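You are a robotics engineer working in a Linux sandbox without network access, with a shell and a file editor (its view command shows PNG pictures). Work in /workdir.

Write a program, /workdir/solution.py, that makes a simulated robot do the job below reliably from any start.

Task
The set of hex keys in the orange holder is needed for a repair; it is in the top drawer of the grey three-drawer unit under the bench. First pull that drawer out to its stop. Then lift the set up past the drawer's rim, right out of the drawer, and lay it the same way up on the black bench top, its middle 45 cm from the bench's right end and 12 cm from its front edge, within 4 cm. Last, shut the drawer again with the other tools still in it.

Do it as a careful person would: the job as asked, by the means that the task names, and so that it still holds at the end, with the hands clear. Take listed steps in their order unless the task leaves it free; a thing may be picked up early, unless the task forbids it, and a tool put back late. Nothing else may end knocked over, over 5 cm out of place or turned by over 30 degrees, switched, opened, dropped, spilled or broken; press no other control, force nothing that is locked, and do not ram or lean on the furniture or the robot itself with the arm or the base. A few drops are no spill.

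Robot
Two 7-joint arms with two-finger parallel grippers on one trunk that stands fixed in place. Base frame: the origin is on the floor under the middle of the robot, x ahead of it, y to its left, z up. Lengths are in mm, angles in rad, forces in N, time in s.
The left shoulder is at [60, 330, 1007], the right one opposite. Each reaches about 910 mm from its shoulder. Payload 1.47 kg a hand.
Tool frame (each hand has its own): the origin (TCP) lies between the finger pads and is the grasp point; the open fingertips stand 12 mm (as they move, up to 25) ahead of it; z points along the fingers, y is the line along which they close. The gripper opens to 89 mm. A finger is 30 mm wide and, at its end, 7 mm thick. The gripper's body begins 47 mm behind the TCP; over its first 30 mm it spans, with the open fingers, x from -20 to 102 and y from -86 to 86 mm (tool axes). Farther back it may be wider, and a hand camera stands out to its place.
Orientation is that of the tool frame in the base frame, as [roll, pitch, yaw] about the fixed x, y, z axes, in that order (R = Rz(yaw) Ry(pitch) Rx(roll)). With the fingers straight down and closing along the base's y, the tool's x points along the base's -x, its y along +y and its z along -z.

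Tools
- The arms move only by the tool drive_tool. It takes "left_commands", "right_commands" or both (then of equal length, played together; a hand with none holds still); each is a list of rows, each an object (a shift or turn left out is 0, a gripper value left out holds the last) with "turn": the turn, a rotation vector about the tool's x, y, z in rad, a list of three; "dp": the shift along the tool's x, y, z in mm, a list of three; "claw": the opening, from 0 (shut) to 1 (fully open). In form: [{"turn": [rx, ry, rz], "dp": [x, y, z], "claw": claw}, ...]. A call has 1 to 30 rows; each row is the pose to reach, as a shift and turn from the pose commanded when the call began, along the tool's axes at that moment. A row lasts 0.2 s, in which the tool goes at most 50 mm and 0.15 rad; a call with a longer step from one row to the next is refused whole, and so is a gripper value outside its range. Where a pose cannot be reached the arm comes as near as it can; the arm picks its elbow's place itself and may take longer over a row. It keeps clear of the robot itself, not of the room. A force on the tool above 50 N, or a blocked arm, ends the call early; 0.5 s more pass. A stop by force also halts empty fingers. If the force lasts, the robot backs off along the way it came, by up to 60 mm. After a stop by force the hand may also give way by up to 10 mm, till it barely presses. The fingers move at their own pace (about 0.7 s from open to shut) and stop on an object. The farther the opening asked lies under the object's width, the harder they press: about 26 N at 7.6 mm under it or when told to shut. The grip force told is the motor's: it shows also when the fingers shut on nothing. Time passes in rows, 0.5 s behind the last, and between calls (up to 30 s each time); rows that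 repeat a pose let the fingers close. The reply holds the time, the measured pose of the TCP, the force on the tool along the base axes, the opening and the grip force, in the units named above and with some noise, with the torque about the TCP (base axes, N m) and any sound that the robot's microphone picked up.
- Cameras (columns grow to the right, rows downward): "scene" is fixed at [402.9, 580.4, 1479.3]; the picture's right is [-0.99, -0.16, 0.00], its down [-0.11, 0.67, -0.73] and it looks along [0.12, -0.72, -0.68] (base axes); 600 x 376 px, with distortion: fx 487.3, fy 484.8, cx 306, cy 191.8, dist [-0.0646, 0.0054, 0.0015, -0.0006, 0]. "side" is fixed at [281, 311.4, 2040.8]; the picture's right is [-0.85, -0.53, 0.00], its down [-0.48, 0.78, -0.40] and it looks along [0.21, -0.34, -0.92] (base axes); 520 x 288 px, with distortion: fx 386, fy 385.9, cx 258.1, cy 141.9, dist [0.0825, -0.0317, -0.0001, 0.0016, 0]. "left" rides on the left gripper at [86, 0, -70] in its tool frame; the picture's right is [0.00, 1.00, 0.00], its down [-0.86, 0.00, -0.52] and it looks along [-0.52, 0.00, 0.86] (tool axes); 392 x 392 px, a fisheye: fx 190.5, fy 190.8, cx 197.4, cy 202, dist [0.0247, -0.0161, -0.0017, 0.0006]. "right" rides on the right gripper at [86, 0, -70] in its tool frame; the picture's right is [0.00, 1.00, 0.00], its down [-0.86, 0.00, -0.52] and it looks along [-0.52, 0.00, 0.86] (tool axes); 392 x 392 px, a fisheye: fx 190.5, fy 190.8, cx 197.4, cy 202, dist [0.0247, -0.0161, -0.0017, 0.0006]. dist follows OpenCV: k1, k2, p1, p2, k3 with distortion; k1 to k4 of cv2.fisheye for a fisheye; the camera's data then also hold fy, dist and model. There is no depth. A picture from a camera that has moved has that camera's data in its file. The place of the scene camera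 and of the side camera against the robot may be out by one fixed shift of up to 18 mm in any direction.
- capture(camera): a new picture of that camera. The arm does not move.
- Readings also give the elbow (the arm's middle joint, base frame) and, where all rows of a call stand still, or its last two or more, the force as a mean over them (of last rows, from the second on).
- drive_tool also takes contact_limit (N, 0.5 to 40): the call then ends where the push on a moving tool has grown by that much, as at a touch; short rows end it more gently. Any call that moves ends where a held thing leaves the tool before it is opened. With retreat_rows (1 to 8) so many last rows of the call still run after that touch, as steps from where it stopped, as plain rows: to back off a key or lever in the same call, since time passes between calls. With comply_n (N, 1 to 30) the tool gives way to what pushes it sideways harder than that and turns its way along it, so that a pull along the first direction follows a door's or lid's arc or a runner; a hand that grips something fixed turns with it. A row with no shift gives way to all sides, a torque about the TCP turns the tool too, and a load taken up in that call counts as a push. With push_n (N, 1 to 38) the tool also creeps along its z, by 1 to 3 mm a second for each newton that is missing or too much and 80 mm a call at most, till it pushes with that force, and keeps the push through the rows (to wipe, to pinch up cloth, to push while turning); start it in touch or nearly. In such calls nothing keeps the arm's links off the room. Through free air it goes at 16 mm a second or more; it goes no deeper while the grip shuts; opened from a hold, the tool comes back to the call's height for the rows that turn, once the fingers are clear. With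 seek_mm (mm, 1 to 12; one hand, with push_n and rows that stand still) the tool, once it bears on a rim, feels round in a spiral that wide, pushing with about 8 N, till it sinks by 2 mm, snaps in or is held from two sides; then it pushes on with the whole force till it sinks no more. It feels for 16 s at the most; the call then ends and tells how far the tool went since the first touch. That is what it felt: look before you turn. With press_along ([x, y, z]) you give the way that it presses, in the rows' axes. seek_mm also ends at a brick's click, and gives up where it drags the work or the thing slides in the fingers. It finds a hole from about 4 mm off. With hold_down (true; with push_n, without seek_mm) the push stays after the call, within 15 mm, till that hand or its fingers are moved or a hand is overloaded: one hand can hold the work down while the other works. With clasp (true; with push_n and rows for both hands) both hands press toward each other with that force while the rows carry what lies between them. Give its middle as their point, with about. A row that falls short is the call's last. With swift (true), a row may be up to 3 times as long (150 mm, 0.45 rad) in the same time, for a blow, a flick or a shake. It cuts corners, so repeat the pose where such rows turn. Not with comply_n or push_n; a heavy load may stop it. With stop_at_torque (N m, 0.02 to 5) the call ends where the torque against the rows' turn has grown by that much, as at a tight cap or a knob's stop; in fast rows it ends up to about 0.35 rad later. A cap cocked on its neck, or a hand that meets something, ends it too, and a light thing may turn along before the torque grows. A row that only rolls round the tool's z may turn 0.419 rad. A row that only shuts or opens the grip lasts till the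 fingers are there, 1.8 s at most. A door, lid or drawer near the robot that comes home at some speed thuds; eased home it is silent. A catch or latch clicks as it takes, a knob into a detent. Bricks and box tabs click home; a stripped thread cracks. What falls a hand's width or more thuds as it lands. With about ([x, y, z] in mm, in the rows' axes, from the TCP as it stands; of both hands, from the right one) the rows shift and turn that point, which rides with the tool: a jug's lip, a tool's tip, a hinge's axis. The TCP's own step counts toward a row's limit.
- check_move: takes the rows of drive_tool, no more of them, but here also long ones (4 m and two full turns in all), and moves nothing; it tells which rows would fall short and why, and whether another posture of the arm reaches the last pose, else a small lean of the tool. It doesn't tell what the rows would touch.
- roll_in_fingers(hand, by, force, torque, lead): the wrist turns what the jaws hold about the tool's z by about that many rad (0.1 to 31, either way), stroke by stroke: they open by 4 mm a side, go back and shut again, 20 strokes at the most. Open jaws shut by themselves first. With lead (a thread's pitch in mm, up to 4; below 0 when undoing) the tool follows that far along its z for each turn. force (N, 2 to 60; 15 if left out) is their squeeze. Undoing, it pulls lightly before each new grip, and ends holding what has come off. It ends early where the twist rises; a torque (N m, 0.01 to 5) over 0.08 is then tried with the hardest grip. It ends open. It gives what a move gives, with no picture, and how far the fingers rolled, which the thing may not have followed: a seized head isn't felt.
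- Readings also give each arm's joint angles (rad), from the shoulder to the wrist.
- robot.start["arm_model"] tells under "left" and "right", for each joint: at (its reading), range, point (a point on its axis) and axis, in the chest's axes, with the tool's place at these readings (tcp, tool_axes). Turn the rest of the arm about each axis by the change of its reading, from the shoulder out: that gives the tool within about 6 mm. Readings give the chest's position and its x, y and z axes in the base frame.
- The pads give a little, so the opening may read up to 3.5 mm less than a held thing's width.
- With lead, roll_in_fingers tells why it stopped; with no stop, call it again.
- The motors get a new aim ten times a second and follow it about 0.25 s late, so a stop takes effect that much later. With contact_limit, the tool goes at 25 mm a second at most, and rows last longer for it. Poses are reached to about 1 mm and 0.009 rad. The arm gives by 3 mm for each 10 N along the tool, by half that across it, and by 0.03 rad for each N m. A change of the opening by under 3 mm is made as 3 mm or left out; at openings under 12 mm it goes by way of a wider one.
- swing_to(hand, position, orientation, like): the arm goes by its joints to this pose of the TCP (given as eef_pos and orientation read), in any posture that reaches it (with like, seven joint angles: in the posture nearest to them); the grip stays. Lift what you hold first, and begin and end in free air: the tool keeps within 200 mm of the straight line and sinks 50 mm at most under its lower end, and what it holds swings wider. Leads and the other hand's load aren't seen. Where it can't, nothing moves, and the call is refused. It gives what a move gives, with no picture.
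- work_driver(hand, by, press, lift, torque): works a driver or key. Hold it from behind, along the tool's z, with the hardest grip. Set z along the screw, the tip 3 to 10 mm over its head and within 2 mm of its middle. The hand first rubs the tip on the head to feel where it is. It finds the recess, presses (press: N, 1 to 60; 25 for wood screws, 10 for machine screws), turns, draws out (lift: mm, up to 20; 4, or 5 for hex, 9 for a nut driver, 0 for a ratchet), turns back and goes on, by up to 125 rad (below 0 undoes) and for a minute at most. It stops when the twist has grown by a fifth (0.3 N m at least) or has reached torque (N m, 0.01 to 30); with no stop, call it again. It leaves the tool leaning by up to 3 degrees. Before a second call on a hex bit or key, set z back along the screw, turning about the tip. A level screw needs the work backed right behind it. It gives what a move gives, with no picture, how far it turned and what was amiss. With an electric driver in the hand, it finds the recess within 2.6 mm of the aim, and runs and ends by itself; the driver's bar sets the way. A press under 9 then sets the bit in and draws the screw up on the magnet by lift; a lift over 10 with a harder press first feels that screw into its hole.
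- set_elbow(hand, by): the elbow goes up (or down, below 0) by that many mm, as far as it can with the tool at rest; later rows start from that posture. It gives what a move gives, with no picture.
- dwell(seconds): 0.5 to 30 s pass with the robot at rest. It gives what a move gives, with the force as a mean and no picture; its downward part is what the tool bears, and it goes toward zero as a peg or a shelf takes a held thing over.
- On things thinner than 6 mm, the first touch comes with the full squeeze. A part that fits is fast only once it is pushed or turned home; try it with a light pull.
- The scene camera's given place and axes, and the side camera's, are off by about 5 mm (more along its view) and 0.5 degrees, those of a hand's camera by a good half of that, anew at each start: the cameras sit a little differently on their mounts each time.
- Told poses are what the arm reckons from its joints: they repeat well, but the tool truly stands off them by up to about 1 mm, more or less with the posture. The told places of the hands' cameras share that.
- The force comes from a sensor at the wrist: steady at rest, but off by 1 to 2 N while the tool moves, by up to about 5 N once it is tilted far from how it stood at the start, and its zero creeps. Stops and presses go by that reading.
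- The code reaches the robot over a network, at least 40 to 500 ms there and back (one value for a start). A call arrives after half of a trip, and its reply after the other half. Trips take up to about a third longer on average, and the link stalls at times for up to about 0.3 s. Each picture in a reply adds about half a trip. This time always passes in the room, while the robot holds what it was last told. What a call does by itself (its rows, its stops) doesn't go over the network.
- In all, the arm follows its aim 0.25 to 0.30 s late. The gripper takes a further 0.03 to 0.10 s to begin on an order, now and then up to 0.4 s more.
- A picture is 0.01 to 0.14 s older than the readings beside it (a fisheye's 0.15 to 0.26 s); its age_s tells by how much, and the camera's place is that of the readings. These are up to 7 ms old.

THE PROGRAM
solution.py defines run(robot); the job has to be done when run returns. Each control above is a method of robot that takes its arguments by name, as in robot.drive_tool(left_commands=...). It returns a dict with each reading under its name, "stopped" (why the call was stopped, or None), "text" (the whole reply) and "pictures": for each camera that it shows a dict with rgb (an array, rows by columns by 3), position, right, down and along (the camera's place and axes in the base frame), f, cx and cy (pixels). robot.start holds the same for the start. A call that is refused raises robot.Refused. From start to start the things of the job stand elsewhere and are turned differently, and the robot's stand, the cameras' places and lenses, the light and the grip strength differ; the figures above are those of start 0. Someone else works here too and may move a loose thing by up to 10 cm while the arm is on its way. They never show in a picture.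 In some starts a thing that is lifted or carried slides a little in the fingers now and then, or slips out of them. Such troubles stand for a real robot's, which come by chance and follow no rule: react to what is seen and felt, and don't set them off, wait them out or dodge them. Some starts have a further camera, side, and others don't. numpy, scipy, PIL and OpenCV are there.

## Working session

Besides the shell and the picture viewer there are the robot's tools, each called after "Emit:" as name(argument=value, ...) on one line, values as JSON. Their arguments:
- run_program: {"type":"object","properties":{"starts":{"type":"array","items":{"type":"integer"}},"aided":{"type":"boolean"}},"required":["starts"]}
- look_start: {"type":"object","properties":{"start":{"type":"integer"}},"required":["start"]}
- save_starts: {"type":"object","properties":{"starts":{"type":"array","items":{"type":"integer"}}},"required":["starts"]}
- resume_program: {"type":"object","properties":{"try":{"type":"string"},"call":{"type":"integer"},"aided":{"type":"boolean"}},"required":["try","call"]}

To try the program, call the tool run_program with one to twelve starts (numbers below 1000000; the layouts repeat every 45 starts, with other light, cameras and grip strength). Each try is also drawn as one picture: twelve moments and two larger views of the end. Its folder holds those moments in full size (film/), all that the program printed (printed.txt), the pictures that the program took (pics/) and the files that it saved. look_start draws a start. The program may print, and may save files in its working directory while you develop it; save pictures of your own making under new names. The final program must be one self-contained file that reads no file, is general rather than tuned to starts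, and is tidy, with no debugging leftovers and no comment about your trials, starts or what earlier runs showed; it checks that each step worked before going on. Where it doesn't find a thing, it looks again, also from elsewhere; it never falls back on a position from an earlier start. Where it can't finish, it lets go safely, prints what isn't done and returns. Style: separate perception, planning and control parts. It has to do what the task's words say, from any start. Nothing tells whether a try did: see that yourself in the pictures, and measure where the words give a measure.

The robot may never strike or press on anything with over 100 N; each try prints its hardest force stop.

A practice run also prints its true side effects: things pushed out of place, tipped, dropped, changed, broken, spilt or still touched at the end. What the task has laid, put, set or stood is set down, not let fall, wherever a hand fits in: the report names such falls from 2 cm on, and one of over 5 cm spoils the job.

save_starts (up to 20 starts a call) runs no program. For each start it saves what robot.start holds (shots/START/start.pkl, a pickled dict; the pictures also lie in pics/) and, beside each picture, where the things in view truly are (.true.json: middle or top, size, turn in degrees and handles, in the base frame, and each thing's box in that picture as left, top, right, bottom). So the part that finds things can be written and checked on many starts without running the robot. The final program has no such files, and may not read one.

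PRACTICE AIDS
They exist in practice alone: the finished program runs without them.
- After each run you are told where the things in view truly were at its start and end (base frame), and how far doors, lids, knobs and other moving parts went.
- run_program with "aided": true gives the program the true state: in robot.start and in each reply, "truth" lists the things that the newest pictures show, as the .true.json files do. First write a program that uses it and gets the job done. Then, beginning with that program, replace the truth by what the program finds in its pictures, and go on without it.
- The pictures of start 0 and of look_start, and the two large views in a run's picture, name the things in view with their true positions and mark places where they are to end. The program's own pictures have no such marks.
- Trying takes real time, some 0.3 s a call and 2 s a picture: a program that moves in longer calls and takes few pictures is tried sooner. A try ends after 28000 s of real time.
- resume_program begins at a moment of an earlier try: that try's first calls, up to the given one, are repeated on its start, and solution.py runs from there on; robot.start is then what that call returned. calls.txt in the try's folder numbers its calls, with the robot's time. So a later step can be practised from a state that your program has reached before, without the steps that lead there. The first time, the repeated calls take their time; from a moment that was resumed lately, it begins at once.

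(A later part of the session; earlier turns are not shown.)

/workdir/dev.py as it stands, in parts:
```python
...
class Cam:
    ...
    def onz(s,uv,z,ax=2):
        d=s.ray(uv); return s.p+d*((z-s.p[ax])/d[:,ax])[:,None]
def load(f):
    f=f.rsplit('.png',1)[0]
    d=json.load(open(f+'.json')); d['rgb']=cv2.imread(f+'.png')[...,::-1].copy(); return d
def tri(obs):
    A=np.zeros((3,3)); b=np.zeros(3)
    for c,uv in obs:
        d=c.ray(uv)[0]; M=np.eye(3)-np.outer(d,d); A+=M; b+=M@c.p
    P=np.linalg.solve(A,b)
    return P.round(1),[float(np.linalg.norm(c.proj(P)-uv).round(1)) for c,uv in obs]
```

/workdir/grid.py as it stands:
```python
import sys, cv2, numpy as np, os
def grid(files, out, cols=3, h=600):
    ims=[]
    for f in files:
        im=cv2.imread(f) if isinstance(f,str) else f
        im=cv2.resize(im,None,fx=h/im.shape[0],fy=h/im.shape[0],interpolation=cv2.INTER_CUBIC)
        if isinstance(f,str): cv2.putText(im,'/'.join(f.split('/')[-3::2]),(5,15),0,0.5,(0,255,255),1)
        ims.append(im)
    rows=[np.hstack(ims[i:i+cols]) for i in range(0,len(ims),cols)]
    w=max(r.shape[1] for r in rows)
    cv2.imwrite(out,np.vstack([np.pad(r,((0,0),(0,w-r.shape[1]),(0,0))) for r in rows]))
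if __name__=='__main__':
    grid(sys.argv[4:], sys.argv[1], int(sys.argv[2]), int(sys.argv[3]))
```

View /workdir/tmp/g.png

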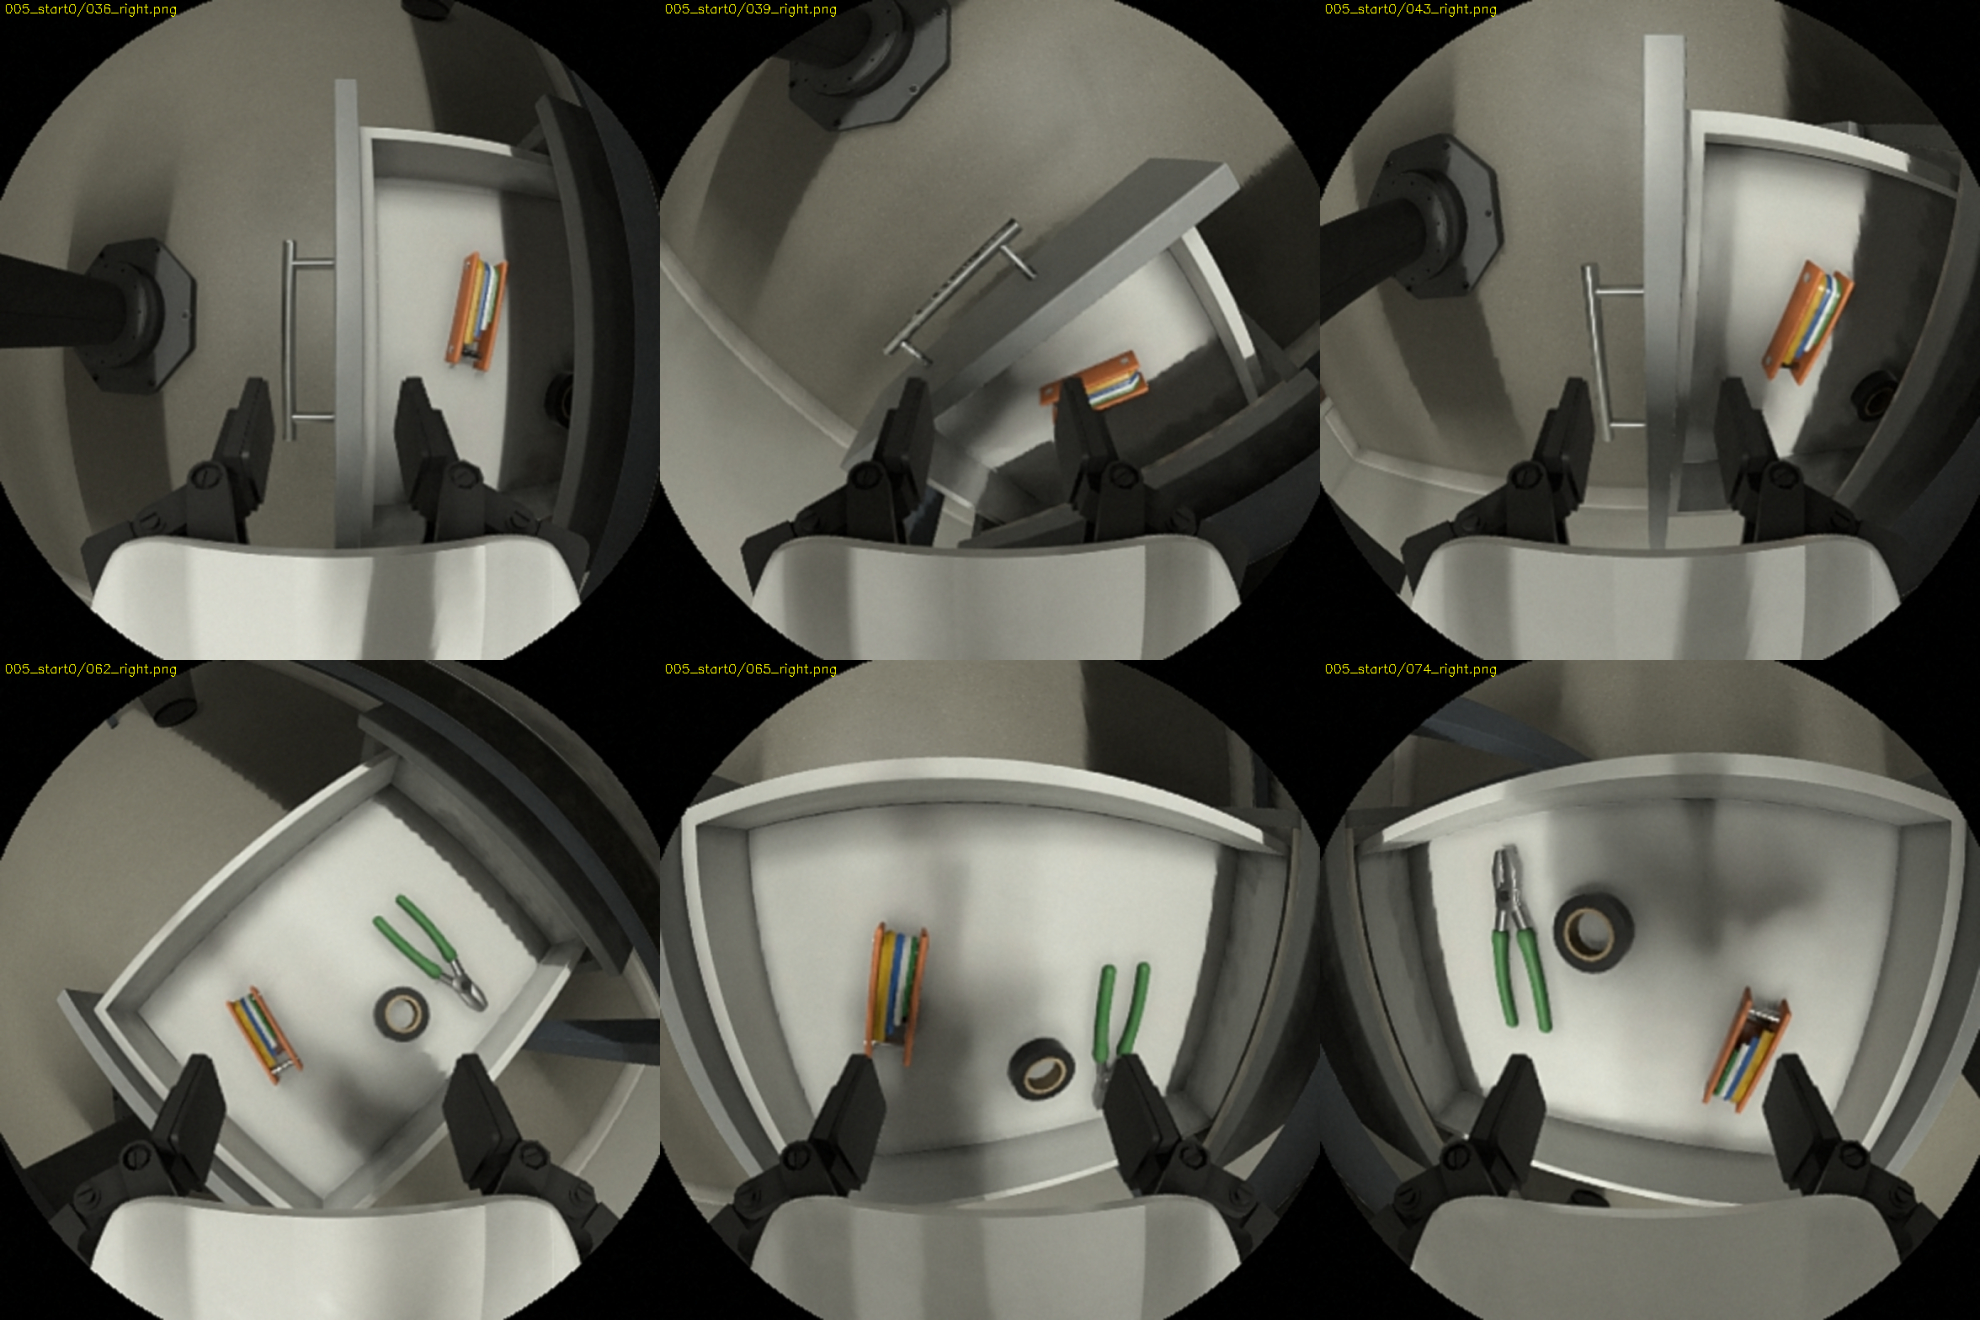

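Emit:
run_program(starts=[1,4,8,9,15,23], aided=true)

```text
start 1: the program ran to its end; ended at 95 s after 68 calls; force stops 0; side effects: hex key set was dragged, not carried; picture: runs/006_start1/film.png
truly, at the start (base frame, mm): top drawer unit drawer middle [981.0, -120.0, 554.0], slid to 0.0 (shut 0.0, open 455.0); right bench end top [870.0, -250.0, 800.0], turned -90.0 degrees; repair ticket middle [820.0, -330.0, 800.0], turned -85.0 degrees; rubber stamp middle [930.0, -420.0, 839.0], turned -90.0 degrees
truly, at the end (base frame, mm): top drawer unit drawer middle [526.0, -120.0, 554.0], slid to 455.0 (shut 0.0, open 455.0); hex key set middle [435.0, -54.0, 551.0], turned -87.0 degrees; right bench end top [870.0, -250.0, 800.0], turned -90.0 degrees; insulating tape middle [578.0, -185.0, 547.0], turned -80.0 degrees; pliers middle [650.0, -171.0, 545.0], turned -90.0 degrees; repair ticket middle [820.0, -330.0, 800.0], turned -85.0 degrees
truly, parts that move: top drawer unit drawer slides from 0 (shut) to 455 (open) mm: 0 at the start, 0 to 455 on the way, 455 at the end; middle drawer unit drawer slides from 0 (shut) to 455 (open) mm: 0 at the start, 0 to 0 on the way, 0 at the end; charge button slides from 0 (shut) to 2 (open) mm: -0 at the start, -0 to -0 on the way, -0 at the end
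0.3, 0.3] T [0.04, -0.01, 0.0] 50.4 0.2 [-0.119, 1.206, 0.756, 1.473, -0.991, 0.873, -0.593] [] [176.5]
claw right 55.0 [609.7, -60.5, 642.3] F [2.7, -0.3, 1.1] T [-0.26, 0.13, -0.11] 18.0 28.2 [-0.119, 1.208, 0.756, 1.47, -0.991, 0.871, -0.593] [] [179.2]
move right 61.8 [379.8, -60.6, 642.5] F [4.1, 0.0, 0.3] T [0.19, -0.16, -0.06] 18.0 28.2 [-0.161, 0.852, 0.717, 2.255, -1.295, 0.538, 0.033] [] [408.7]
move right 64.1 [349.9, -60.4, 642.3] F [4.1, 0.9, -0.1] T [0.19, -0.24, -0.09] 18.0 27.7 [-0.134, 0.819, 0.709, 2.323, -1.342, 0.508, 0.127] [] [438.8]
move right 66.8 [333.7, -60.5, 642.2] F [1.1, 0.4, 0.0] T [0.09, -0.16, -0.09] 18.0 27.9 [-0.113, 0.799, 0.7, 2.358, -1.368, 0.49, 0.183] ["stopped in row 10 (right hand): the force on the tool changed by as much as was asked; the commanded pose now lies on the row's line, as far along as the tool got"] [455.0]
claw right 68.7 [333.8, -60.4, 642.2] F [0.2, -0.3, 0.2] T [0.04, 0.02, 0.0] 49.6 0.1 [-0.12, 0.803, 0.705, 2.354, -1.353, 0.494, 0.164] [] [455.0]
move right 70.8 [333.6, -59.7, 702.0] F [0.2, -0.1, 0.0] T [0.03, 0.02, 0.0] 49.6 0.1 [-0.265, 0.634, 0.897, 2.449, -1.107, 0.539, -0.005] [] [455.0]
claw right 72.1 [333.6, -59.6, 702.0] F [0.2, -0.2, 0.0] T [0.03, 0.03, 0.0] 88.8 0.1 [-0.265, 0.634, 0.897, 2.449, -1.107, 0.539, -0.005] [] [455.0]
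swing dev 0.032 73.7 None
swing dev 0.029 75.1 None
swing dev 0.038 78.8 None
swing dev 0.021 80.2 None
swing dev 0.022 83.8 None
swing dev 0.022 85.2 None
swing dev 0.01 86.6 None
swing dev 0.018 88.8 None
swing dev 0.036 90.2 None
swing dev 0.035 91.8 None
swing dev 0.058 92.8 None
{'name': 'top drawer unit drawer', 'centre': [526.0, -120.0, 554.0], 'handles': [[287.0, -120.0, 570.0]], 'moves': 'slides', 'axis': [-1.0, 0.0, 0.0], 'now': 455.0, 'shut_open': [0.0, 455.0]}
{'name': 'hex key set', 'centre': [435.0, -54.0, 551.0], 'size': [105.0, 36.0, 28.0], 'yaw': -87.0, 'tilt': 0, 'foot_top_z': [537.0, 565.0]}
{'name': 'right bench end', 'top': [870.0, -250.0, 800.0], 'size': [400.0, 220.0], 'yaw': -90.0}
{'name': 'insulating tape', 'centre': [578.0, -185.0, 547.0], 'size': [62.0, 62.0, 19.0], 'yaw': -80.0, 'tilt': 0, 'foot_top_z': [537.0, 556.0]}
{'name': 'pliers', 'centre': [650.0, -171.0, 545.0], 'size': [173.0, 40.0, 16.0], 'yaw': -90.0, 'tilt': 1, 'foot_top_z': [535.0, 554.0], 'handles': [[658.0, -131.0, 544.0]]}
{'name': 'repair ticket', 'centre': [820.0, -330.0, 800.0], 'size': [127.0, 76.0, 0.0], 'yaw': -85.0, 'tilt': 0, 'foot_top_z': [800.0, 800.0]}

start 4: the program ran to its end; ended at 88 s after 65 calls; force stops 0; side effects: hex key set was dragged, not carried; picture: runs/006_start4/film.png
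truly, at the start (base frame, mm): top drawer unit drawer middle [931.0, -70.0, 554.0], slid to 0.0 (shut 0.0, open 455.0); right bench end top [820.0, -200.0, 800.0], turned -90.0 degrees; repair ticket middle [770.0, -280.0, 800.0], turned -85.0 degrees
truly, at the end (base frame, mm): top drawer unit drawer middle [476.0, -70.0, 554.0], slid to 455.0 (shut 0.0, open 455.0); hex key set middle [420.0, -15.0, 551.0], turned 106.0 degrees; right bench end top [820.0, -200.0, 800.0], turned -90.0 degrees; insulating tape middle [521.0, -135.0, 547.0], turned -80.0 degrees; pliers middle [593.0, -121.0, 545.0], turned -90.0 degrees; repair ticket middle [770.0, -280.0, 800.0], turned -85.0 degrees
truly, parts that move: top drawer unit drawer slides from 0 (shut) to 455 (open) mm: 0 at the start, 0 to 455 on the way, 455 at the end; middle drawer unit drawer slides from 0 (shut) to 455 (open) mm: 0 at the start, 0 to 0 on the way, 0 at the end

move right 50.5 [557.5, -10.3, 642.2] F [-0.1, -0.2, 0.2] T [0.02, -0.01, 0.0] 50.4 0.0 [-0.045, 1.169, 0.761, 1.569, -1.019, 0.846, -0.436] [] [176.4]
claw right 51.9 [560.0, -10.8, 642.7] F [2.0, -1.0, 1.4] T [-0.03, -0.21, -0.07] 18.0 28.4 [-0.045, 1.169, 0.761, 1.566, -1.021, 0.845, -0.436] [] [178.7]
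move right 58.9 [330.3, -10.8, 642.7] F [3.0, -2.2, 2.7] T [0.16, -0.18, -0.03] 18.0 27.8 [0.009, 0.852, 0.721, 2.253, -1.285, 0.55, 0.197] [] [408.4]
move right 61.2 [301.5, -10.9, 642.8] F [3.9, -2.1, 2.2] T [0.09, -0.11, -0.07] 18.0 28.0 [0.03, 0.836, 0.731, 2.306, -1.333, 0.543, 0.293] [] [437.5]
move right 64.1 [283.8, -10.8, 642.6] F [0.6, -0.4, 0.5] T [0.05, -0.18, 0.05] 18.0 27.6 [0.058, 0.819, 0.724, 2.339, -1.361, 0.527, 0.358] ["stopped in row 10 (right hand): the force on the tool changed by as much as was asked; the commanded pose now lies on the row's line, as far along as the tool got"] [455.0]
claw right 66.0 [283.8, -9.9, 641.8] F [-0.4, -0.3, 0.4] T [0.05, -0.05, 0.0] 49.6 0.1 [0.056, 0.827, 0.728, 2.332, -1.349, 0.531, 0.342] [] [455.0]
move right 67.5 [283.5, -10.5, 702.0] F [-0.3, -0.2, 0.6] T [0.02, -0.05, 0.0] 50.0 0.0 [-0.087, 0.658, 0.913, 2.426, -1.117, 0.572, 0.185] [] [455.0]
claw right 68.9 [283.5, -10.4, 701.9] F [-0.4, -0.1, 0.5] T [0.01, -0.05, -0.01] 88.8 0.0 [-0.087, 0.658, 0.913, 2.426, -1.117, 0.574, 0.185] [] [455.0]
swing dev 0.032 70.5 None
swing dev 0.034 72.0 None
swing dev 0.039 75.2 None
swing dev 0.042 76.7 None
swing dev 0.025 79.7 None
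swing dev 0.01 81.4 None
swing dev 0.021 82.7 None
swing dev 0.025 84.0 None
swing dev 0.022 85.2 None
{'name': 'top drawer unit drawer', 'centre': [476.0, -70.0, 554.0], 'handles': [[237.0, -70.0, 570.0]], 'moves': 'slides', 'axis': [-1.0, 0.0, 0.0], 'now': 455.0, 'shut_open': [0.0, 455.0]}
{'name': 'hex key set', 'centre': [420.0, -15.0, 551.0], 'size': [105.0, 36.0, 28.0], 'yaw': 106.0, 'tilt': 0, 'foot_top_z': [537.0, 565.0]}
{'name': 'right bench end', 'top': [820.0, -200.0, 800.0], 'size': [400.0, 220.0], 'yaw': -90.0}
{'name': 'insulating tape', 'centre': [521.0, -135.0, 547.0], 'size': [62.0, 62.0, 19.0], 'yaw': -80.0, 'tilt': 0, 'foot_top_z': [537.0, 556.0]}
{'name': 'pliers', 'centre': [593.0, -121.0, 545.0], 'size': [173.0, 40.0, 16.0], 'yaw': -90.0, 'tilt': 1, 'foot_top_z': [535.0, 554.0], 'handles': [[601.0, -81.0, 544.0]]}
{'name': 'repair ticket', 'centre': [770.0, -280.0, 800.0], 'size': [127.0, 76.0, 0.0], 'yaw': -85.0, 'tilt': 0, 'foot_top_z': [800.0, 800.0]}

start 8: the program ran to its end; ended at 93 s after 65 calls; force stops 0; side effects: hex key set was dragged, not carried; picture: runs/006_start8/film.png
truly, at the start (base frame, mm): top drawer unit drawer middle [779.0, 680.0, 554.0], slid to 0.0 (shut 0.0, open 455.0); right bench end top [792.0, 509.0, 800.0], turned -45.0 degrees; repair ticket middle [813.0, 417.0, 800.0], turned -40.0 degrees
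truly, at the end (base frame, mm): top drawer unit drawer middle [457.0, 358.0, 554.0], slid to 455.0 (shut 0.0, open 455.0); hex key set middle [397.0, 353.0, 551.0], turned 19.0 degrees; right bench end top [792.0, 509.0, 800.0], turned -45.0 degrees; insulating tape middle [544.0, 353.0, 547.0], turned -35.0 degrees; pliers middle [586.0, 415.0, 545.0], turned -45.0 degrees; repair ticket middle [813.0, 417.0, 800.0], turned -40.0 degrees
truly, parts that move: top drawer unit drawer slides from 0 (shut) to 455 (open) mm: 0 at the start, 0 to 455 on the way, 455 at the end; middle drawer unit drawer slides from 0 (shut) to 455 (open) mm: 0 at the start, 0 to 0 on the way, 0 at the end
 None
swing dev 0.01 48.4 None
move left 53.4 [557.5, 373.7, 642.2] F [-0.2, 0.2, 0.0] T [-0.02, -0.02, 0.0] 50.4 0.0 [0.182, 0.771, -0.234, 2.039, 0.45, 0.382, 1.943] [] [176.5]
claw left 54.8 [559.0, 375.4, 642.5] F [2.6, 1.2, 0.9] T [0.34, 0.23, 0.1] 18.0 23.0 [0.182, 0.771, -0.236, 2.039, 0.452, 0.377, 1.944] [] [178.4]
move left 62.2 [395.6, 212.0, 642.4] F [1.4, 2.2, 2.0] T [-0.07, -0.3, 0.0] 18.0 22.9 [0.541, 0.559, -0.065, 2.543, 0.667, 0.047, 2.176] [] [409.4]
move left 64.6 [375.1, 191.3, 642.4] F [2.5, 2.1, 1.0] T [0.31, 0.23, 0.01] 18.0 23.2 [0.597, 0.548, -0.035, 2.574, 0.703, 0.024, 2.222] [] [438.7]
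move left 67.5 [363.2, 179.7, 642.4] F [1.1, 0.3, -0.3] T [-0.16, -0.05, -0.09] 18.0 22.8 [0.635, 0.543, -0.019, 2.59, 0.728, 0.005, 2.248] ["stopped in row 10 (left hand): the force on the tool changed by as much as was asked; the commanded pose now lies on the row's line, as far along as the tool got"] [455.0]
claw left 69.8 [363.4, 179.7, 642.4] F [-0.4, 0.4, 0.0] T [-0.04, -0.04, 0.01] 49.9 0.1 [0.637, 0.543, -0.026, 2.587, 0.723, 0.021, 2.248] [] [455.0]
move left 71.2 [363.3, 179.8, 701.9] F [0.2, 0.1, -0.3] T [-0.02, 0.04, 0.0] 49.9 0.0 [0.927, 0.311, -0.351, 2.674, 0.543, 0.206, 2.414] [] [455.0]
claw left 72.6 [363.7, 179.8, 701.7] F [-0.1, 0.0, -0.2] T [0.01, 0.0, 0.0] 88.8 0.0 [0.927, 0.312, -0.351, 2.672, 0.543, 0.206, 2.416] [] [455.0]
swing dev 0.006 74.2 None
swing dev 0.02 75.7 None
swing dev 0.011 79.0 None
swing dev 0.02 80.4 None
swing dev 0.023 84.0 None
swing dev 0.042 85.8 None
swing dev 0.016 87.5 None
swing dev 0.169 89.3 None
swing dev 0.182 90.5 None
{'name': 'top drawer unit drawer', 'centre': [457.0, 358.0, 554.0], 'handles': [[288.0, 189.0, 570.0]], 'moves': 'slides', 'axis': [-0.71, -0.71, 0.0], 'now': 455.0, 'shut_open': [0.0, 455.0]}
{'name': 'hex key set', 'centre': [397.0, 353.0, 551.0], 'size': [105.0, 36.0, 28.0], 'yaw': 19.0, 'tilt': 0, 'foot_top_z': [537.0, 565.0]}
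{'name': 'right bench end', 'top': [792.0, 509.0, 800.0], 'size': [400.0, 220.0], 'yaw': -45.0}
{'name': 'insulating tape', 'centre': [544.0, 353.0, 547.0], 'size': [62.0, 62.0, 19.0], 'yaw': -35.0, 'tilt': 0, 'foot_top_z': [537.0, 556.0]}
{'name': 'pliers', 'centre': [586.0, 415.0, 545.0], 'size': [173.0, 40.0, 16.0], 'yaw': -45.0, 'tilt': 1, 'foot_top_z': [535.0, 554.0], 'handles': [[563.0, 449.0, 544.0]]}
{'name': 'repair ticket', 'centre': [813.0, 417.0, 800.0], 'size': [127.0, 76.0, 0.0], 'yaw': -40.0, 'tilt': 0, 'foot_top_z': [800.0, 800.0]}

start 9: the program ran to its end; ended at 98 s after 70 calls; force stops 0; side effects: hex key set was dragged, not carried; picture: runs/006_start9/film.png
truly, at the start (base frame, mm): top drawer unit drawer middle [884.0, 220.0, 554.0], slid to 0.0 (shut 0.0, open 455.0); right bench end top [898.0, 50.0, 800.0], turned -45.0 degrees; grey and purple screwdriver middle [586.0, 750.0, 814.0], turned 142.0 degrees; trackball base middle [484.0, 809.0, 814.0], turned -45.0 degrees; red trackball ball middle [671.0, 693.0, 824.0], turned -45.0 degrees; battery tester middle [636.0, 566.0, 816.0], turned -45.0 degrees; trackball top shell middle [557.0, 876.0, 820.0], turned -45.0 degrees; small white dish middle [671.0, 693.0, 810.0], turned -45.0 degrees; scroll wheel middle [518.0, 898.0, 821.0], turned to 0.0 degrees (shut 0.0, open 360.0); green grid mat middle [460.0, 884.0, 801.0], turned -45.0 degrees; black extension bar middle [437.0, 944.0, 814.0], turned 45.0 degrees; steel screw dish middle [742.0, 623.0, 809.0], turned -45.0 degrees; cooling fan lead middle [795.0, 610.0, 860.0]; light blue bit case middle [473.0, 981.0, 811.0], turned -45.0 degrees; cooling fan plug middle [855.0, 665.0, 950.0],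 turned -45.0 degrees; white box of mouse feet middle [684.0, 894.0, 806.0], turned -45.0 degrees
truly, at the end (base frame, mm): top drawer unit drawer middle [563.0, -102.0, 554.0], slid to 455.0 (shut 0.0, open 455.0); hex key set middle [477.0, -130.0, 551.0], turned 168.0 degrees; right bench end top [898.0, 50.0, 800.0], turned -45.0 degrees; insulating tape middle [658.0, -98.0, 547.0], turned -35.0 degrees; pliers middle [700.0, -37.0, 545.0], turned -45.0 degrees; repair ticket middle [919.0, -42.0, 800.0], turned -40.0 degrees
truly, parts that move: top drawer unit drawer slides from 0 (shut) to 455 (open) mm: 0 at the start, 0 to 455 on the way, 455 at the end; scroll wheel turns from 0 (shut) to 360 (open) degrees: 0 at the start, 0 to 0 on the way, 0 at the end; cooling fan rotor turns from 0 (shut) to 360 (open) degrees: -0 at the start, -0 to -0 on the way, -0 at the end; power supply switch turns from -12 (shut) to 12 (open) degrees: -12 at the start, -12 to -12 on the way, -12 at the end; voltage knob turns from 0 (shut) to 270 (open) degrees: 0 at the start, 0 to 0 on the way, 0 at the end; middle drawer unit drawer slides from 0 (shut) to 455 (open) mm: 0 at the start, 0 to 0 on the way, 0 at the end
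one
move left 57.8 [579.7, -0.7, 642.4] F [0.2, 0.0, 0.5] T [0.01, 0.02, -0.01] 50.3 0.0 [0.339, 1.035, 0.276, 1.492, -0.384, 0.67, 0.009] [] [175.9]
claw left 59.1 [581.6, 1.5, 642.3] F [2.9, 1.7, 0.1] T [-0.17, -0.15, -0.1] 18.0 28.3 [0.337, 1.033, 0.274, 1.491, -0.386, 0.67, 0.007] [] [177.0]
move left 66.1 [419.1, -161.1, 642.5] F [2.4, 2.3, 0.8] T [0.09, -0.03, -0.01] 18.0 27.9 [0.717, 1.012, 0.265, 1.534, -0.386, 0.651, 0.391] [] [406.7]
move left 68.4 [398.2, -182.2, 642.5] F [2.7, 3.3, 2.1] T [0.43, 0.21, -0.13] 18.0 27.8 [0.768, 1.026, 0.265, 1.501, -0.38, 0.668, 0.431] [] [436.2]
move left 71.5 [385.1, -195.3, 642.4] F [0.5, 0.6, 1.5] T [0.33, 0.32, -0.14] 18.0 27.6 [0.805, 1.038, 0.264, 1.477, -0.379, 0.682, 0.459] ["stopped in row 11 (left hand): the force on the tool changed by as much as was asked; the commanded pose now lies on the row's line, as far along as the tool got"] [455.0]
claw left 73.5 [385.2, -195.2, 642.5] F [-0.2, -0.1, 0.1] T [0.02, -0.03, 0.0] 50.0 0.1 [0.794, 1.037, 0.271, 1.485, -0.375, 0.67, 0.452] [] [455.0]
move left 75.6 [384.5, -195.2, 701.3] F [-0.2, 0.0, 0.3] T [0.01, -0.03, 0.0] 50.0 0.1 [0.771, 0.902, 0.302, 1.545, -0.346, 0.749, 0.44] [] [455.0]
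claw left 77.0 [384.5, -195.2, 701.2] F [0.2, 0.0, 0.3] T [0.02, 0.03, 0.0] 88.7 0.1 [0.771, 0.902, 0.302, 1.545, -0.346, 0.747, 0.44] [] [455.0]
swing dev 0.011 78.8 None
swing dev 0.02 81.9 None
swing dev 0.008 83.5 None
swing dev 0.004 85.1 None
swing dev 0.02 86.9 None
swing dev 0.009 90.1 None
swing dev 0.013 91.8 None
swing dev 0.036 93.5 None
swing dev 0.013 94.7 None
swing dev 0.032 95.8 None
{'name': 'top drawer unit drawer', 'centre': [563.0, -102.0, 554.0], 'handles': [[394.0, -271.0, 570.0]], 'moves': 'slides', 'axis': [-0.71, -0.71, 0.0], 'now': 455.0, 'shut_open': [0.0, 455.0]}
{'name': 'hex key set', 'centre': [477.0, -130.0, 551.0], 'size': [105.0, 36.0, 28.0], 'yaw': 168.0, 'tilt': 0, 'foot_top_z': [537.0, 565.0]}
{'name': 'right bench end', 'top': [898.0, 50.0, 800.0], 'size': [400.0, 220.0], 'yaw': -45.0}
{'name': 'insulating tape', 'centre': [658.0, -98.0, 547.0], 'size': [62.0, 62.0, 19.0], 'yaw': -35.0, 'tilt': 0, 'foot_top_z': [537.0, 556.0]}
{'name': 'pliers', 'centre': [700.0, -37.0, 545.0], 'size': [173.0, 40.0, 16.0], 'yaw': -45.0, 'tilt': 1, 'foot_top_z': [535.0, 554.0], 'handles': [[676.0, -3.0, 544.0]]}
{'name': 'repair ticket', 'centre': [919.0, -42.0, 800.0], 'size': [127.0, 76.0, 0.0], 'yaw': -40.0, 'tilt': 0, 'foot_top_z': [800.0, 800.0]}

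start 15: the program ran to its end; ended at 88 s after 70 calls; force stops 0; side effects: hex key set was dragged, not carried; picture: runs/006_start15/film.png
truly, at the start (base frame, mm): top drawer unit drawer middle [715.0, -319.0, 554.0], slid to 0.0 (shut 0.0, open 455.0); right bench end top [545.0, -332.0, 800.0], turned -135.0 degrees; repair ticket middle [453.0, -353.0, 800.0], turned -130.0 degrees; rubber stamp middle [467.0, -495.0, 839.0], turned -135.0 degrees; ink pad middle [711.0, -449.0, 808.0], turned -135.0 degrees; kitchen scale tare button middle [516.0, -593.0, 819.0], slid to -0.0 (shut 0.0, open 2.0); rechargeable battery middle [754.0, -329.0, 811.0], turned -135.0 degrees
truly, at the end (base frame, mm): top drawer unit drawer middle [393.0, 3.0, 554.0], slid to 455.0 (shut 0.0, open 455.0); hex key set middle [377.0, 98.0, 551.0], turned -154.0 degrees; right bench end top [545.0, -332.0, 800.0], turned -135.0 degrees; insulating tape middle [407.0, -103.0, 547.0], turned -125.0 degrees; pliers middle [468.0, -144.0, 545.0], turned -135.0 degrees; repair ticket middle [453.0, -353.0, 800.0], turned -130.0 degrees
truly, parts that move: top drawer unit drawer slides from 0 (shut) to 455 (open) mm: 0 at the start, 0 to 455 on the way, 455 at the end; kitchen scale tare button slides from 0 (shut) to 2 (open) mm: -0 at the start, -0 to -0 on the way, -0 at the end; middle drawer unit drawer slides from 0 (shut) to 455 (open) mm: 0 at the start, 0 to 0 on the way, 0 at the end; charge button slides from 0 (shut) to 2 (open) mm: -0 at the start, -0 to -0 on the way, -0 at the end
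ne
swing dev 0.015 49.0 None
move right 53.5 [493.5, -12.7, 642.0] F [0.2, 0.6, 0.1] T [-0.08, 0.03, -0.01] 50.3 0.1 [0.773, 0.826, -0.133, 1.894, 0.229, 0.436, -0.311] [] [175.4]
claw right 54.8 [496.6, -15.4, 642.3] F [2.5, -2.3, 0.1] T [-0.02, -0.08, 0.24] 18.0 27.6 [0.77, 0.826, -0.136, 1.894, 0.227, 0.436, -0.314] [] [177.0]
move right 61.5 [332.9, 148.3, 642.4] F [1.8, -1.9, 1.0] T [-0.26, -0.09, -0.02] 18.0 28.0 [1.194, 0.853, -0.136, 1.831, 0.211, 0.475, 0.129] [] [408.5]
move right 63.8 [312.7, 168.2, 642.4] F [2.6, -3.7, 1.5] T [-0.11, 0.14, 0.09] 18.0 27.1 [1.239, 0.873, -0.136, 1.792, 0.206, 0.497, 0.182] [] [437.0]
move right 66.8 [299.8, 181.5, 642.4] F [0.4, -0.7, 0.1] T [0.23, -0.11, 0.13] 18.0 27.6 [1.269, 0.887, -0.138, 1.761, 0.197, 0.515, 0.222] ["stopped in row 11 (right hand): the force on the tool changed by as much as was asked; the commanded pose now lies on the row's line, as far along as the tool got"] [455.0]
claw right 68.5 [299.8, 181.3, 642.4] F [-0.1, 0.1, -0.2] T [-0.02, -0.02, 0.0] 50.0 0.0 [1.258, 0.881, -0.127, 1.773, 0.204, 0.499, 0.211] [] [455.0]
move right 69.8 [300.0, 180.0, 701.8] F [0.0, 0.1, -0.1] T [-0.03, -0.01, 0.0] 49.6 0.0 [1.274, 0.733, -0.15, 1.829, 0.176, 0.59, 0.229] [] [455.0]
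claw right 71.1 [300.1, 180.5, 702.2] F [0.0, 0.2, 0.0] T [-0.04, 0.0, -0.01] 88.7 0.0 [1.274, 0.733, -0.15, 1.827, 0.176, 0.592, 0.229] [] [455.0]
swing dev 0.013 72.7 None
swing dev 0.013 74.3 None
swing dev 0.028 75.8 None
swing dev 0.006 78.8 None
swing dev 0.023 80.5 None
swing dev 0.005 83.5 None
swing dev 0.015 85.1 None
swing dev 0.019 86.3 None
{'name': 'top drawer unit drawer', 'centre': [393.0, 3.0, 554.0], 'handles': [[224.0, 172.0, 570.0]], 'moves': 'slides', 'axis': [-0.71, 0.71, 0.0], 'now': 455.0, 'shut_open': [0.0, 455.0]}
{'name': 'hex key set', 'centre': [377.0, 98.0, 551.0], 'size': [105.0, 36.0, 28.0], 'yaw': -154.0, 'tilt': 0, 'foot_top_z': [537.0, 565.0]}
{'name': 'right bench end', 'top': [545.0, -332.0, 800.0], 'size': [400.0, 220.0], 'yaw': -135.0}
{'name': 'insulating tape', 'centre': [407.0, -103.0, 547.0], 'size': [62.0, 62.0, 19.0], 'yaw': -125.0, 'tilt': 0, 'foot_top_z': [537.0, 556.0]}
{'name': 'pliers', 'centre': [468.0, -144.0, 545.0], 'size': [173.0, 40.0, 16.0], 'yaw': -135.0, 'tilt': 1, 'foot_top_z': [535.0, 554.0], 'handles': [[502.0, -121.0, 544.0]]}
{'name': 'repair ticket', 'centre': [453.0, -353.0, 800.0], 'size': [127.0, 76.0, 0.0], 'yaw': -130.0, 'tilt': 0, 'foot_top_z': [800.0, 800.0]}

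start 23: the program ran to its end; ended at 93 s after 67 calls; force stops 0; side effects: hex key set was dragged, not carried; picture: runs/006_start23/film.png
truly, at the start (base frame, mm): top drawer unit drawer middle [1031.0, -20.0, 554.0], slid to 0.0 (shut 0.0, open 455.0); right bench end top [920.0, -150.0, 800.0], turned -90.0 degrees
truly, at the end (base frame, mm): top drawer unit drawer middle [576.0, -20.0, 554.0], slid to 455.0 (shut 0.0, open 455.0); hex key set middle [484.0, 36.0, 551.0], turned 87.0 degrees; right bench end top [920.0, -150.0, 800.0], turned -90.0 degrees; insulating tape middle [625.0, -85.0, 547.0], turned -80.0 degrees; pliers middle [697.0, -71.0, 545.0], turned -90.0 degrees; repair ticket middle [870.0, -230.0, 800.0], turned -85.0 degrees
truly, parts that move: top drawer unit drawer slides from 0 (shut) to 455 (open) mm: 0 at the start, 0 to 455 on the way, 455 at the end; charge button slides from 0 (shut) to 2 (open) mm: -0 at the start, -0 to -0 on the way, -0 at the end; middle drawer unit drawer slides from 0 (shut) to 455 (open) mm: 0 at the start, 0 to 0 on the way, 0 at the end
ight 54.2 [659.4, -140.5, 642.9] F [-0.1, 0.0, 0.1] T [0.01, -0.01, 0.0] 50.4 0.0 [-0.279, 1.297, 0.852, 1.365, -1.075, 0.969, -0.749] [] [176.5]
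claw right 55.6 [660.4, -140.4, 643.0] F [3.3, 1.2, 0.2] T [-0.04, -0.27, -0.07] 18.0 27.8 [-0.279, 1.299, 0.852, 1.361, -1.077, 0.967, -0.749] [] [178.1]
move right 62.7 [429.9, -141.1, 643.0] F [2.9, -0.5, 1.1] T [-0.04, -0.2, -0.03] 18.0 27.8 [-0.51, 0.939, 0.838, 2.255, -1.395, 0.654, -0.161] [] [408.3]
move right 65.0 [401.1, -141.1, 643.1] F [3.9, -1.1, 2.3] T [-0.1, -0.08, 0.1] 18.0 28.0 [-0.522, 0.913, 0.843, 2.334, -1.452, 0.637, -0.077] [] [436.9]
move right 67.9 [383.1, -141.3, 643.0] F [1.2, 0.2, 0.3] T [0.13, -0.14, 0.03] 18.0 27.7 [-0.515, 0.887, 0.834, 2.382, -1.489, 0.614, -0.017] ["stopped in row 10 (right hand): the force on the tool changed by as much as was asked; the commanded pose now lies on the row's line, as far along as the tool got"] [455.0]
claw right 70.7 [382.7, -140.3, 641.8] F [0.0, 0.1, 0.1] T [-0.02, 0.01, 0.0] 49.6 0.0 [-0.517, 0.895, 0.834, 2.375, -1.473, 0.616, -0.035] [] [455.0]
move right 72.1 [382.9, -140.3, 702.2] F [-0.1, -0.1, -0.2] T [0.0, -0.01, 0.0] 50.0 0.0 [-0.654, 0.73, 1.023, 2.468, -1.241, 0.641, -0.178] [] [455.0]
claw right 73.5 [382.8, -140.5, 701.9] F [-0.1, 0.0, -0.2] T [-0.01, -0.02, 0.0] 88.8 0.0 [-0.654, 0.73, 1.023, 2.468, -1.241, 0.641, -0.178] [] [455.0]
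swing dev 0.043 75.2 None
swing dev 0.035 78.5 None
swing dev 0.042 81.5 None
swing dev 0.009 83.1 None
swing dev 0.011 84.5 None
swing dev 0.026 86.0 None
swing dev 0.009 87.8 None
swing dev 0.047 89.3 None
swing dev 0.028 90.3 None
{'name': 'top drawer unit drawer', 'centre': [576.0, -20.0, 554.0], 'handles': [[337.0, -20.0, 570.0]], 'moves': 'slides', 'axis': [-1.0, 0.0, 0.0], 'now': 455.0, 'shut_open': [0.0, 455.0]}
{'name': 'hex key set', 'centre': [484.0, 36.0, 551.0], 'size': [105.0, 36.0, 28.0], 'yaw': 87.0, 'tilt': 0, 'foot_top_z': [537.0, 565.0]}
{'name': 'right bench end', 'top': [920.0, -150.0, 800.0], 'size': [400.0, 220.0], 'yaw': -90.0}
{'name': 'insulating tape', 'centre': [625.0, -85.0, 547.0], 'size': [62.0, 62.0, 19.0], 'yaw': -80.0, 'tilt': 0, 'foot_top_z': [537.0, 556.0]}
{'name': 'pliers', 'centre': [697.0, -71.0, 545.0], 'size': [173.0, 40.0, 16.0], 'yaw': -90.0, 'tilt': 1, 'foot_top_z': [535.0, 554.0], 'handles': [[705.0, -31.0, 544.0]]}
{'name': 'repair ticket', 'centre': [870.0, -230.0, 800.0], 'size': [127.0, 76.0, 0.0], 'yaw': -85.0, 'tilt': 0, 'foot_top_z': [800.0, 800.0]}
```

```bash
cd /workdir; cat > t1.py <<'E'
from dev import *
np.set_printoptions(precision=1,suppress=True)
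C=[Cam(load(f'runs/005_start0/pics/0{n}_right')) for n in ['36','39','43','62','65','74']]
H1=np.array([742-177,-70,570]); H2=np.array([287,-70,570])
def ob(x,y): return C[int(x//660)+3*int(y//660)],(np.array([x%660,y%660])+.5)*392/660-.5
def o(H,*pts):
    P,e=tri([ob(*p) for p in pts]); return P-H,e
def z(H,zz,*pts): return np.array([ob(*p)[0].onz(ob(*p)[1],zz)[0]-H for p in pts])
print('panel top outer L',o(H1,(335,80),(1226,164),(1645,35)))
print('panel top inner L',o(H1,(356,80),(1240,187),(1685,35)))
print('box front-left outer',o(H1,(360,127),(1691,111)))
print('box front-left inner',o(H1,(373,138),(1705,133)))
print('box front-left inner',o(H2,(106,1010),(695,824)))
print('floor front-left',o(H2,(139,1017),(750,829)), z(H2,537,(139,1017),(750,829)))
print('floor front-right',o(H2,(322,1200),(1898,825)), z(H2,537,(322,1200),(1898,825)))
print('floor back', z(H2,537,(1235,851),(1408,851),(388,775)))
print('rim', z(H2,609,(1952,820),(1700,770),(1700,754),(960,778),(960,758),(1262,840),(1385,830)))
print('bar end',o(H1,(290,240),(1016,223),(1589,265)))
print('set corners',o(H2,(255,986),(927,928),(1740,1112)),o(H2,(229,1003),(882,923)), o(H2,(276,1083),(868,1058)))
E
python3 t1.py; python3 grid.py tmp/g.png 6 330 $(for d in runs/006_start*; do ls $d/pics/*t.png | tail -3; done)
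```

```text
panel top outer L (array([ 40.5, 205.5,  62.4]), [0.6, 0.6, 0.7])
panel top inner L (array([ 56.7, 206.4,  61.7]), [0.3, 0.5, 0.7])
box front-left outer (array([ 61.2, 174.5,  35.9]), [0.8, 1.3])
box front-left inner (array([ 69.9, 163.6,  35.1]), [0.4, 0.7])
box front-left inner (array([ 70.6, 163.6,  32.7]), [0.4, 0.7])
floor front-left (array([ 56. , 169. , -66.4]), [0.3, 0.5]) [[ 69.7 155.1 -33. ]
 [ 74.3 162.7 -33. ]]
floor front-right (array([  70.9, -165. ,  -32. ]), [0.4, 0.7]) [[  69.5 -166.   -33. ]
 [  71.3 -164.8  -33. ]]
floor back [[ 526.2  159.2  -33. ]
 [ 529.5 -160.9  -33. ]
 [ 543.2  175.6  -33. ]]
rim [[  72.7 -163.7   39. ]
 [ 211.  -165.6   39. ]
 [ 210.9 -174.3   39. ]
 [ 218.9  162.2   39. ]
 [ 218.9  173.    39. ]
 [ 467.2  165.5   39. ]
 [ 461.7 -174.    39. ]]
bar end (array([ 1.5, 83.2,  1.9]), [0.7, 1.2, 0.5])
set corners (array([192. ,  73.2,  -4. ]), [7.5, 10.3, 15.9]) (array([170.4,  80.4, -22.4]), [0.6, 1.0]) (array([147.1, -19.3, -10.7]), [0.1, 0.1])
```

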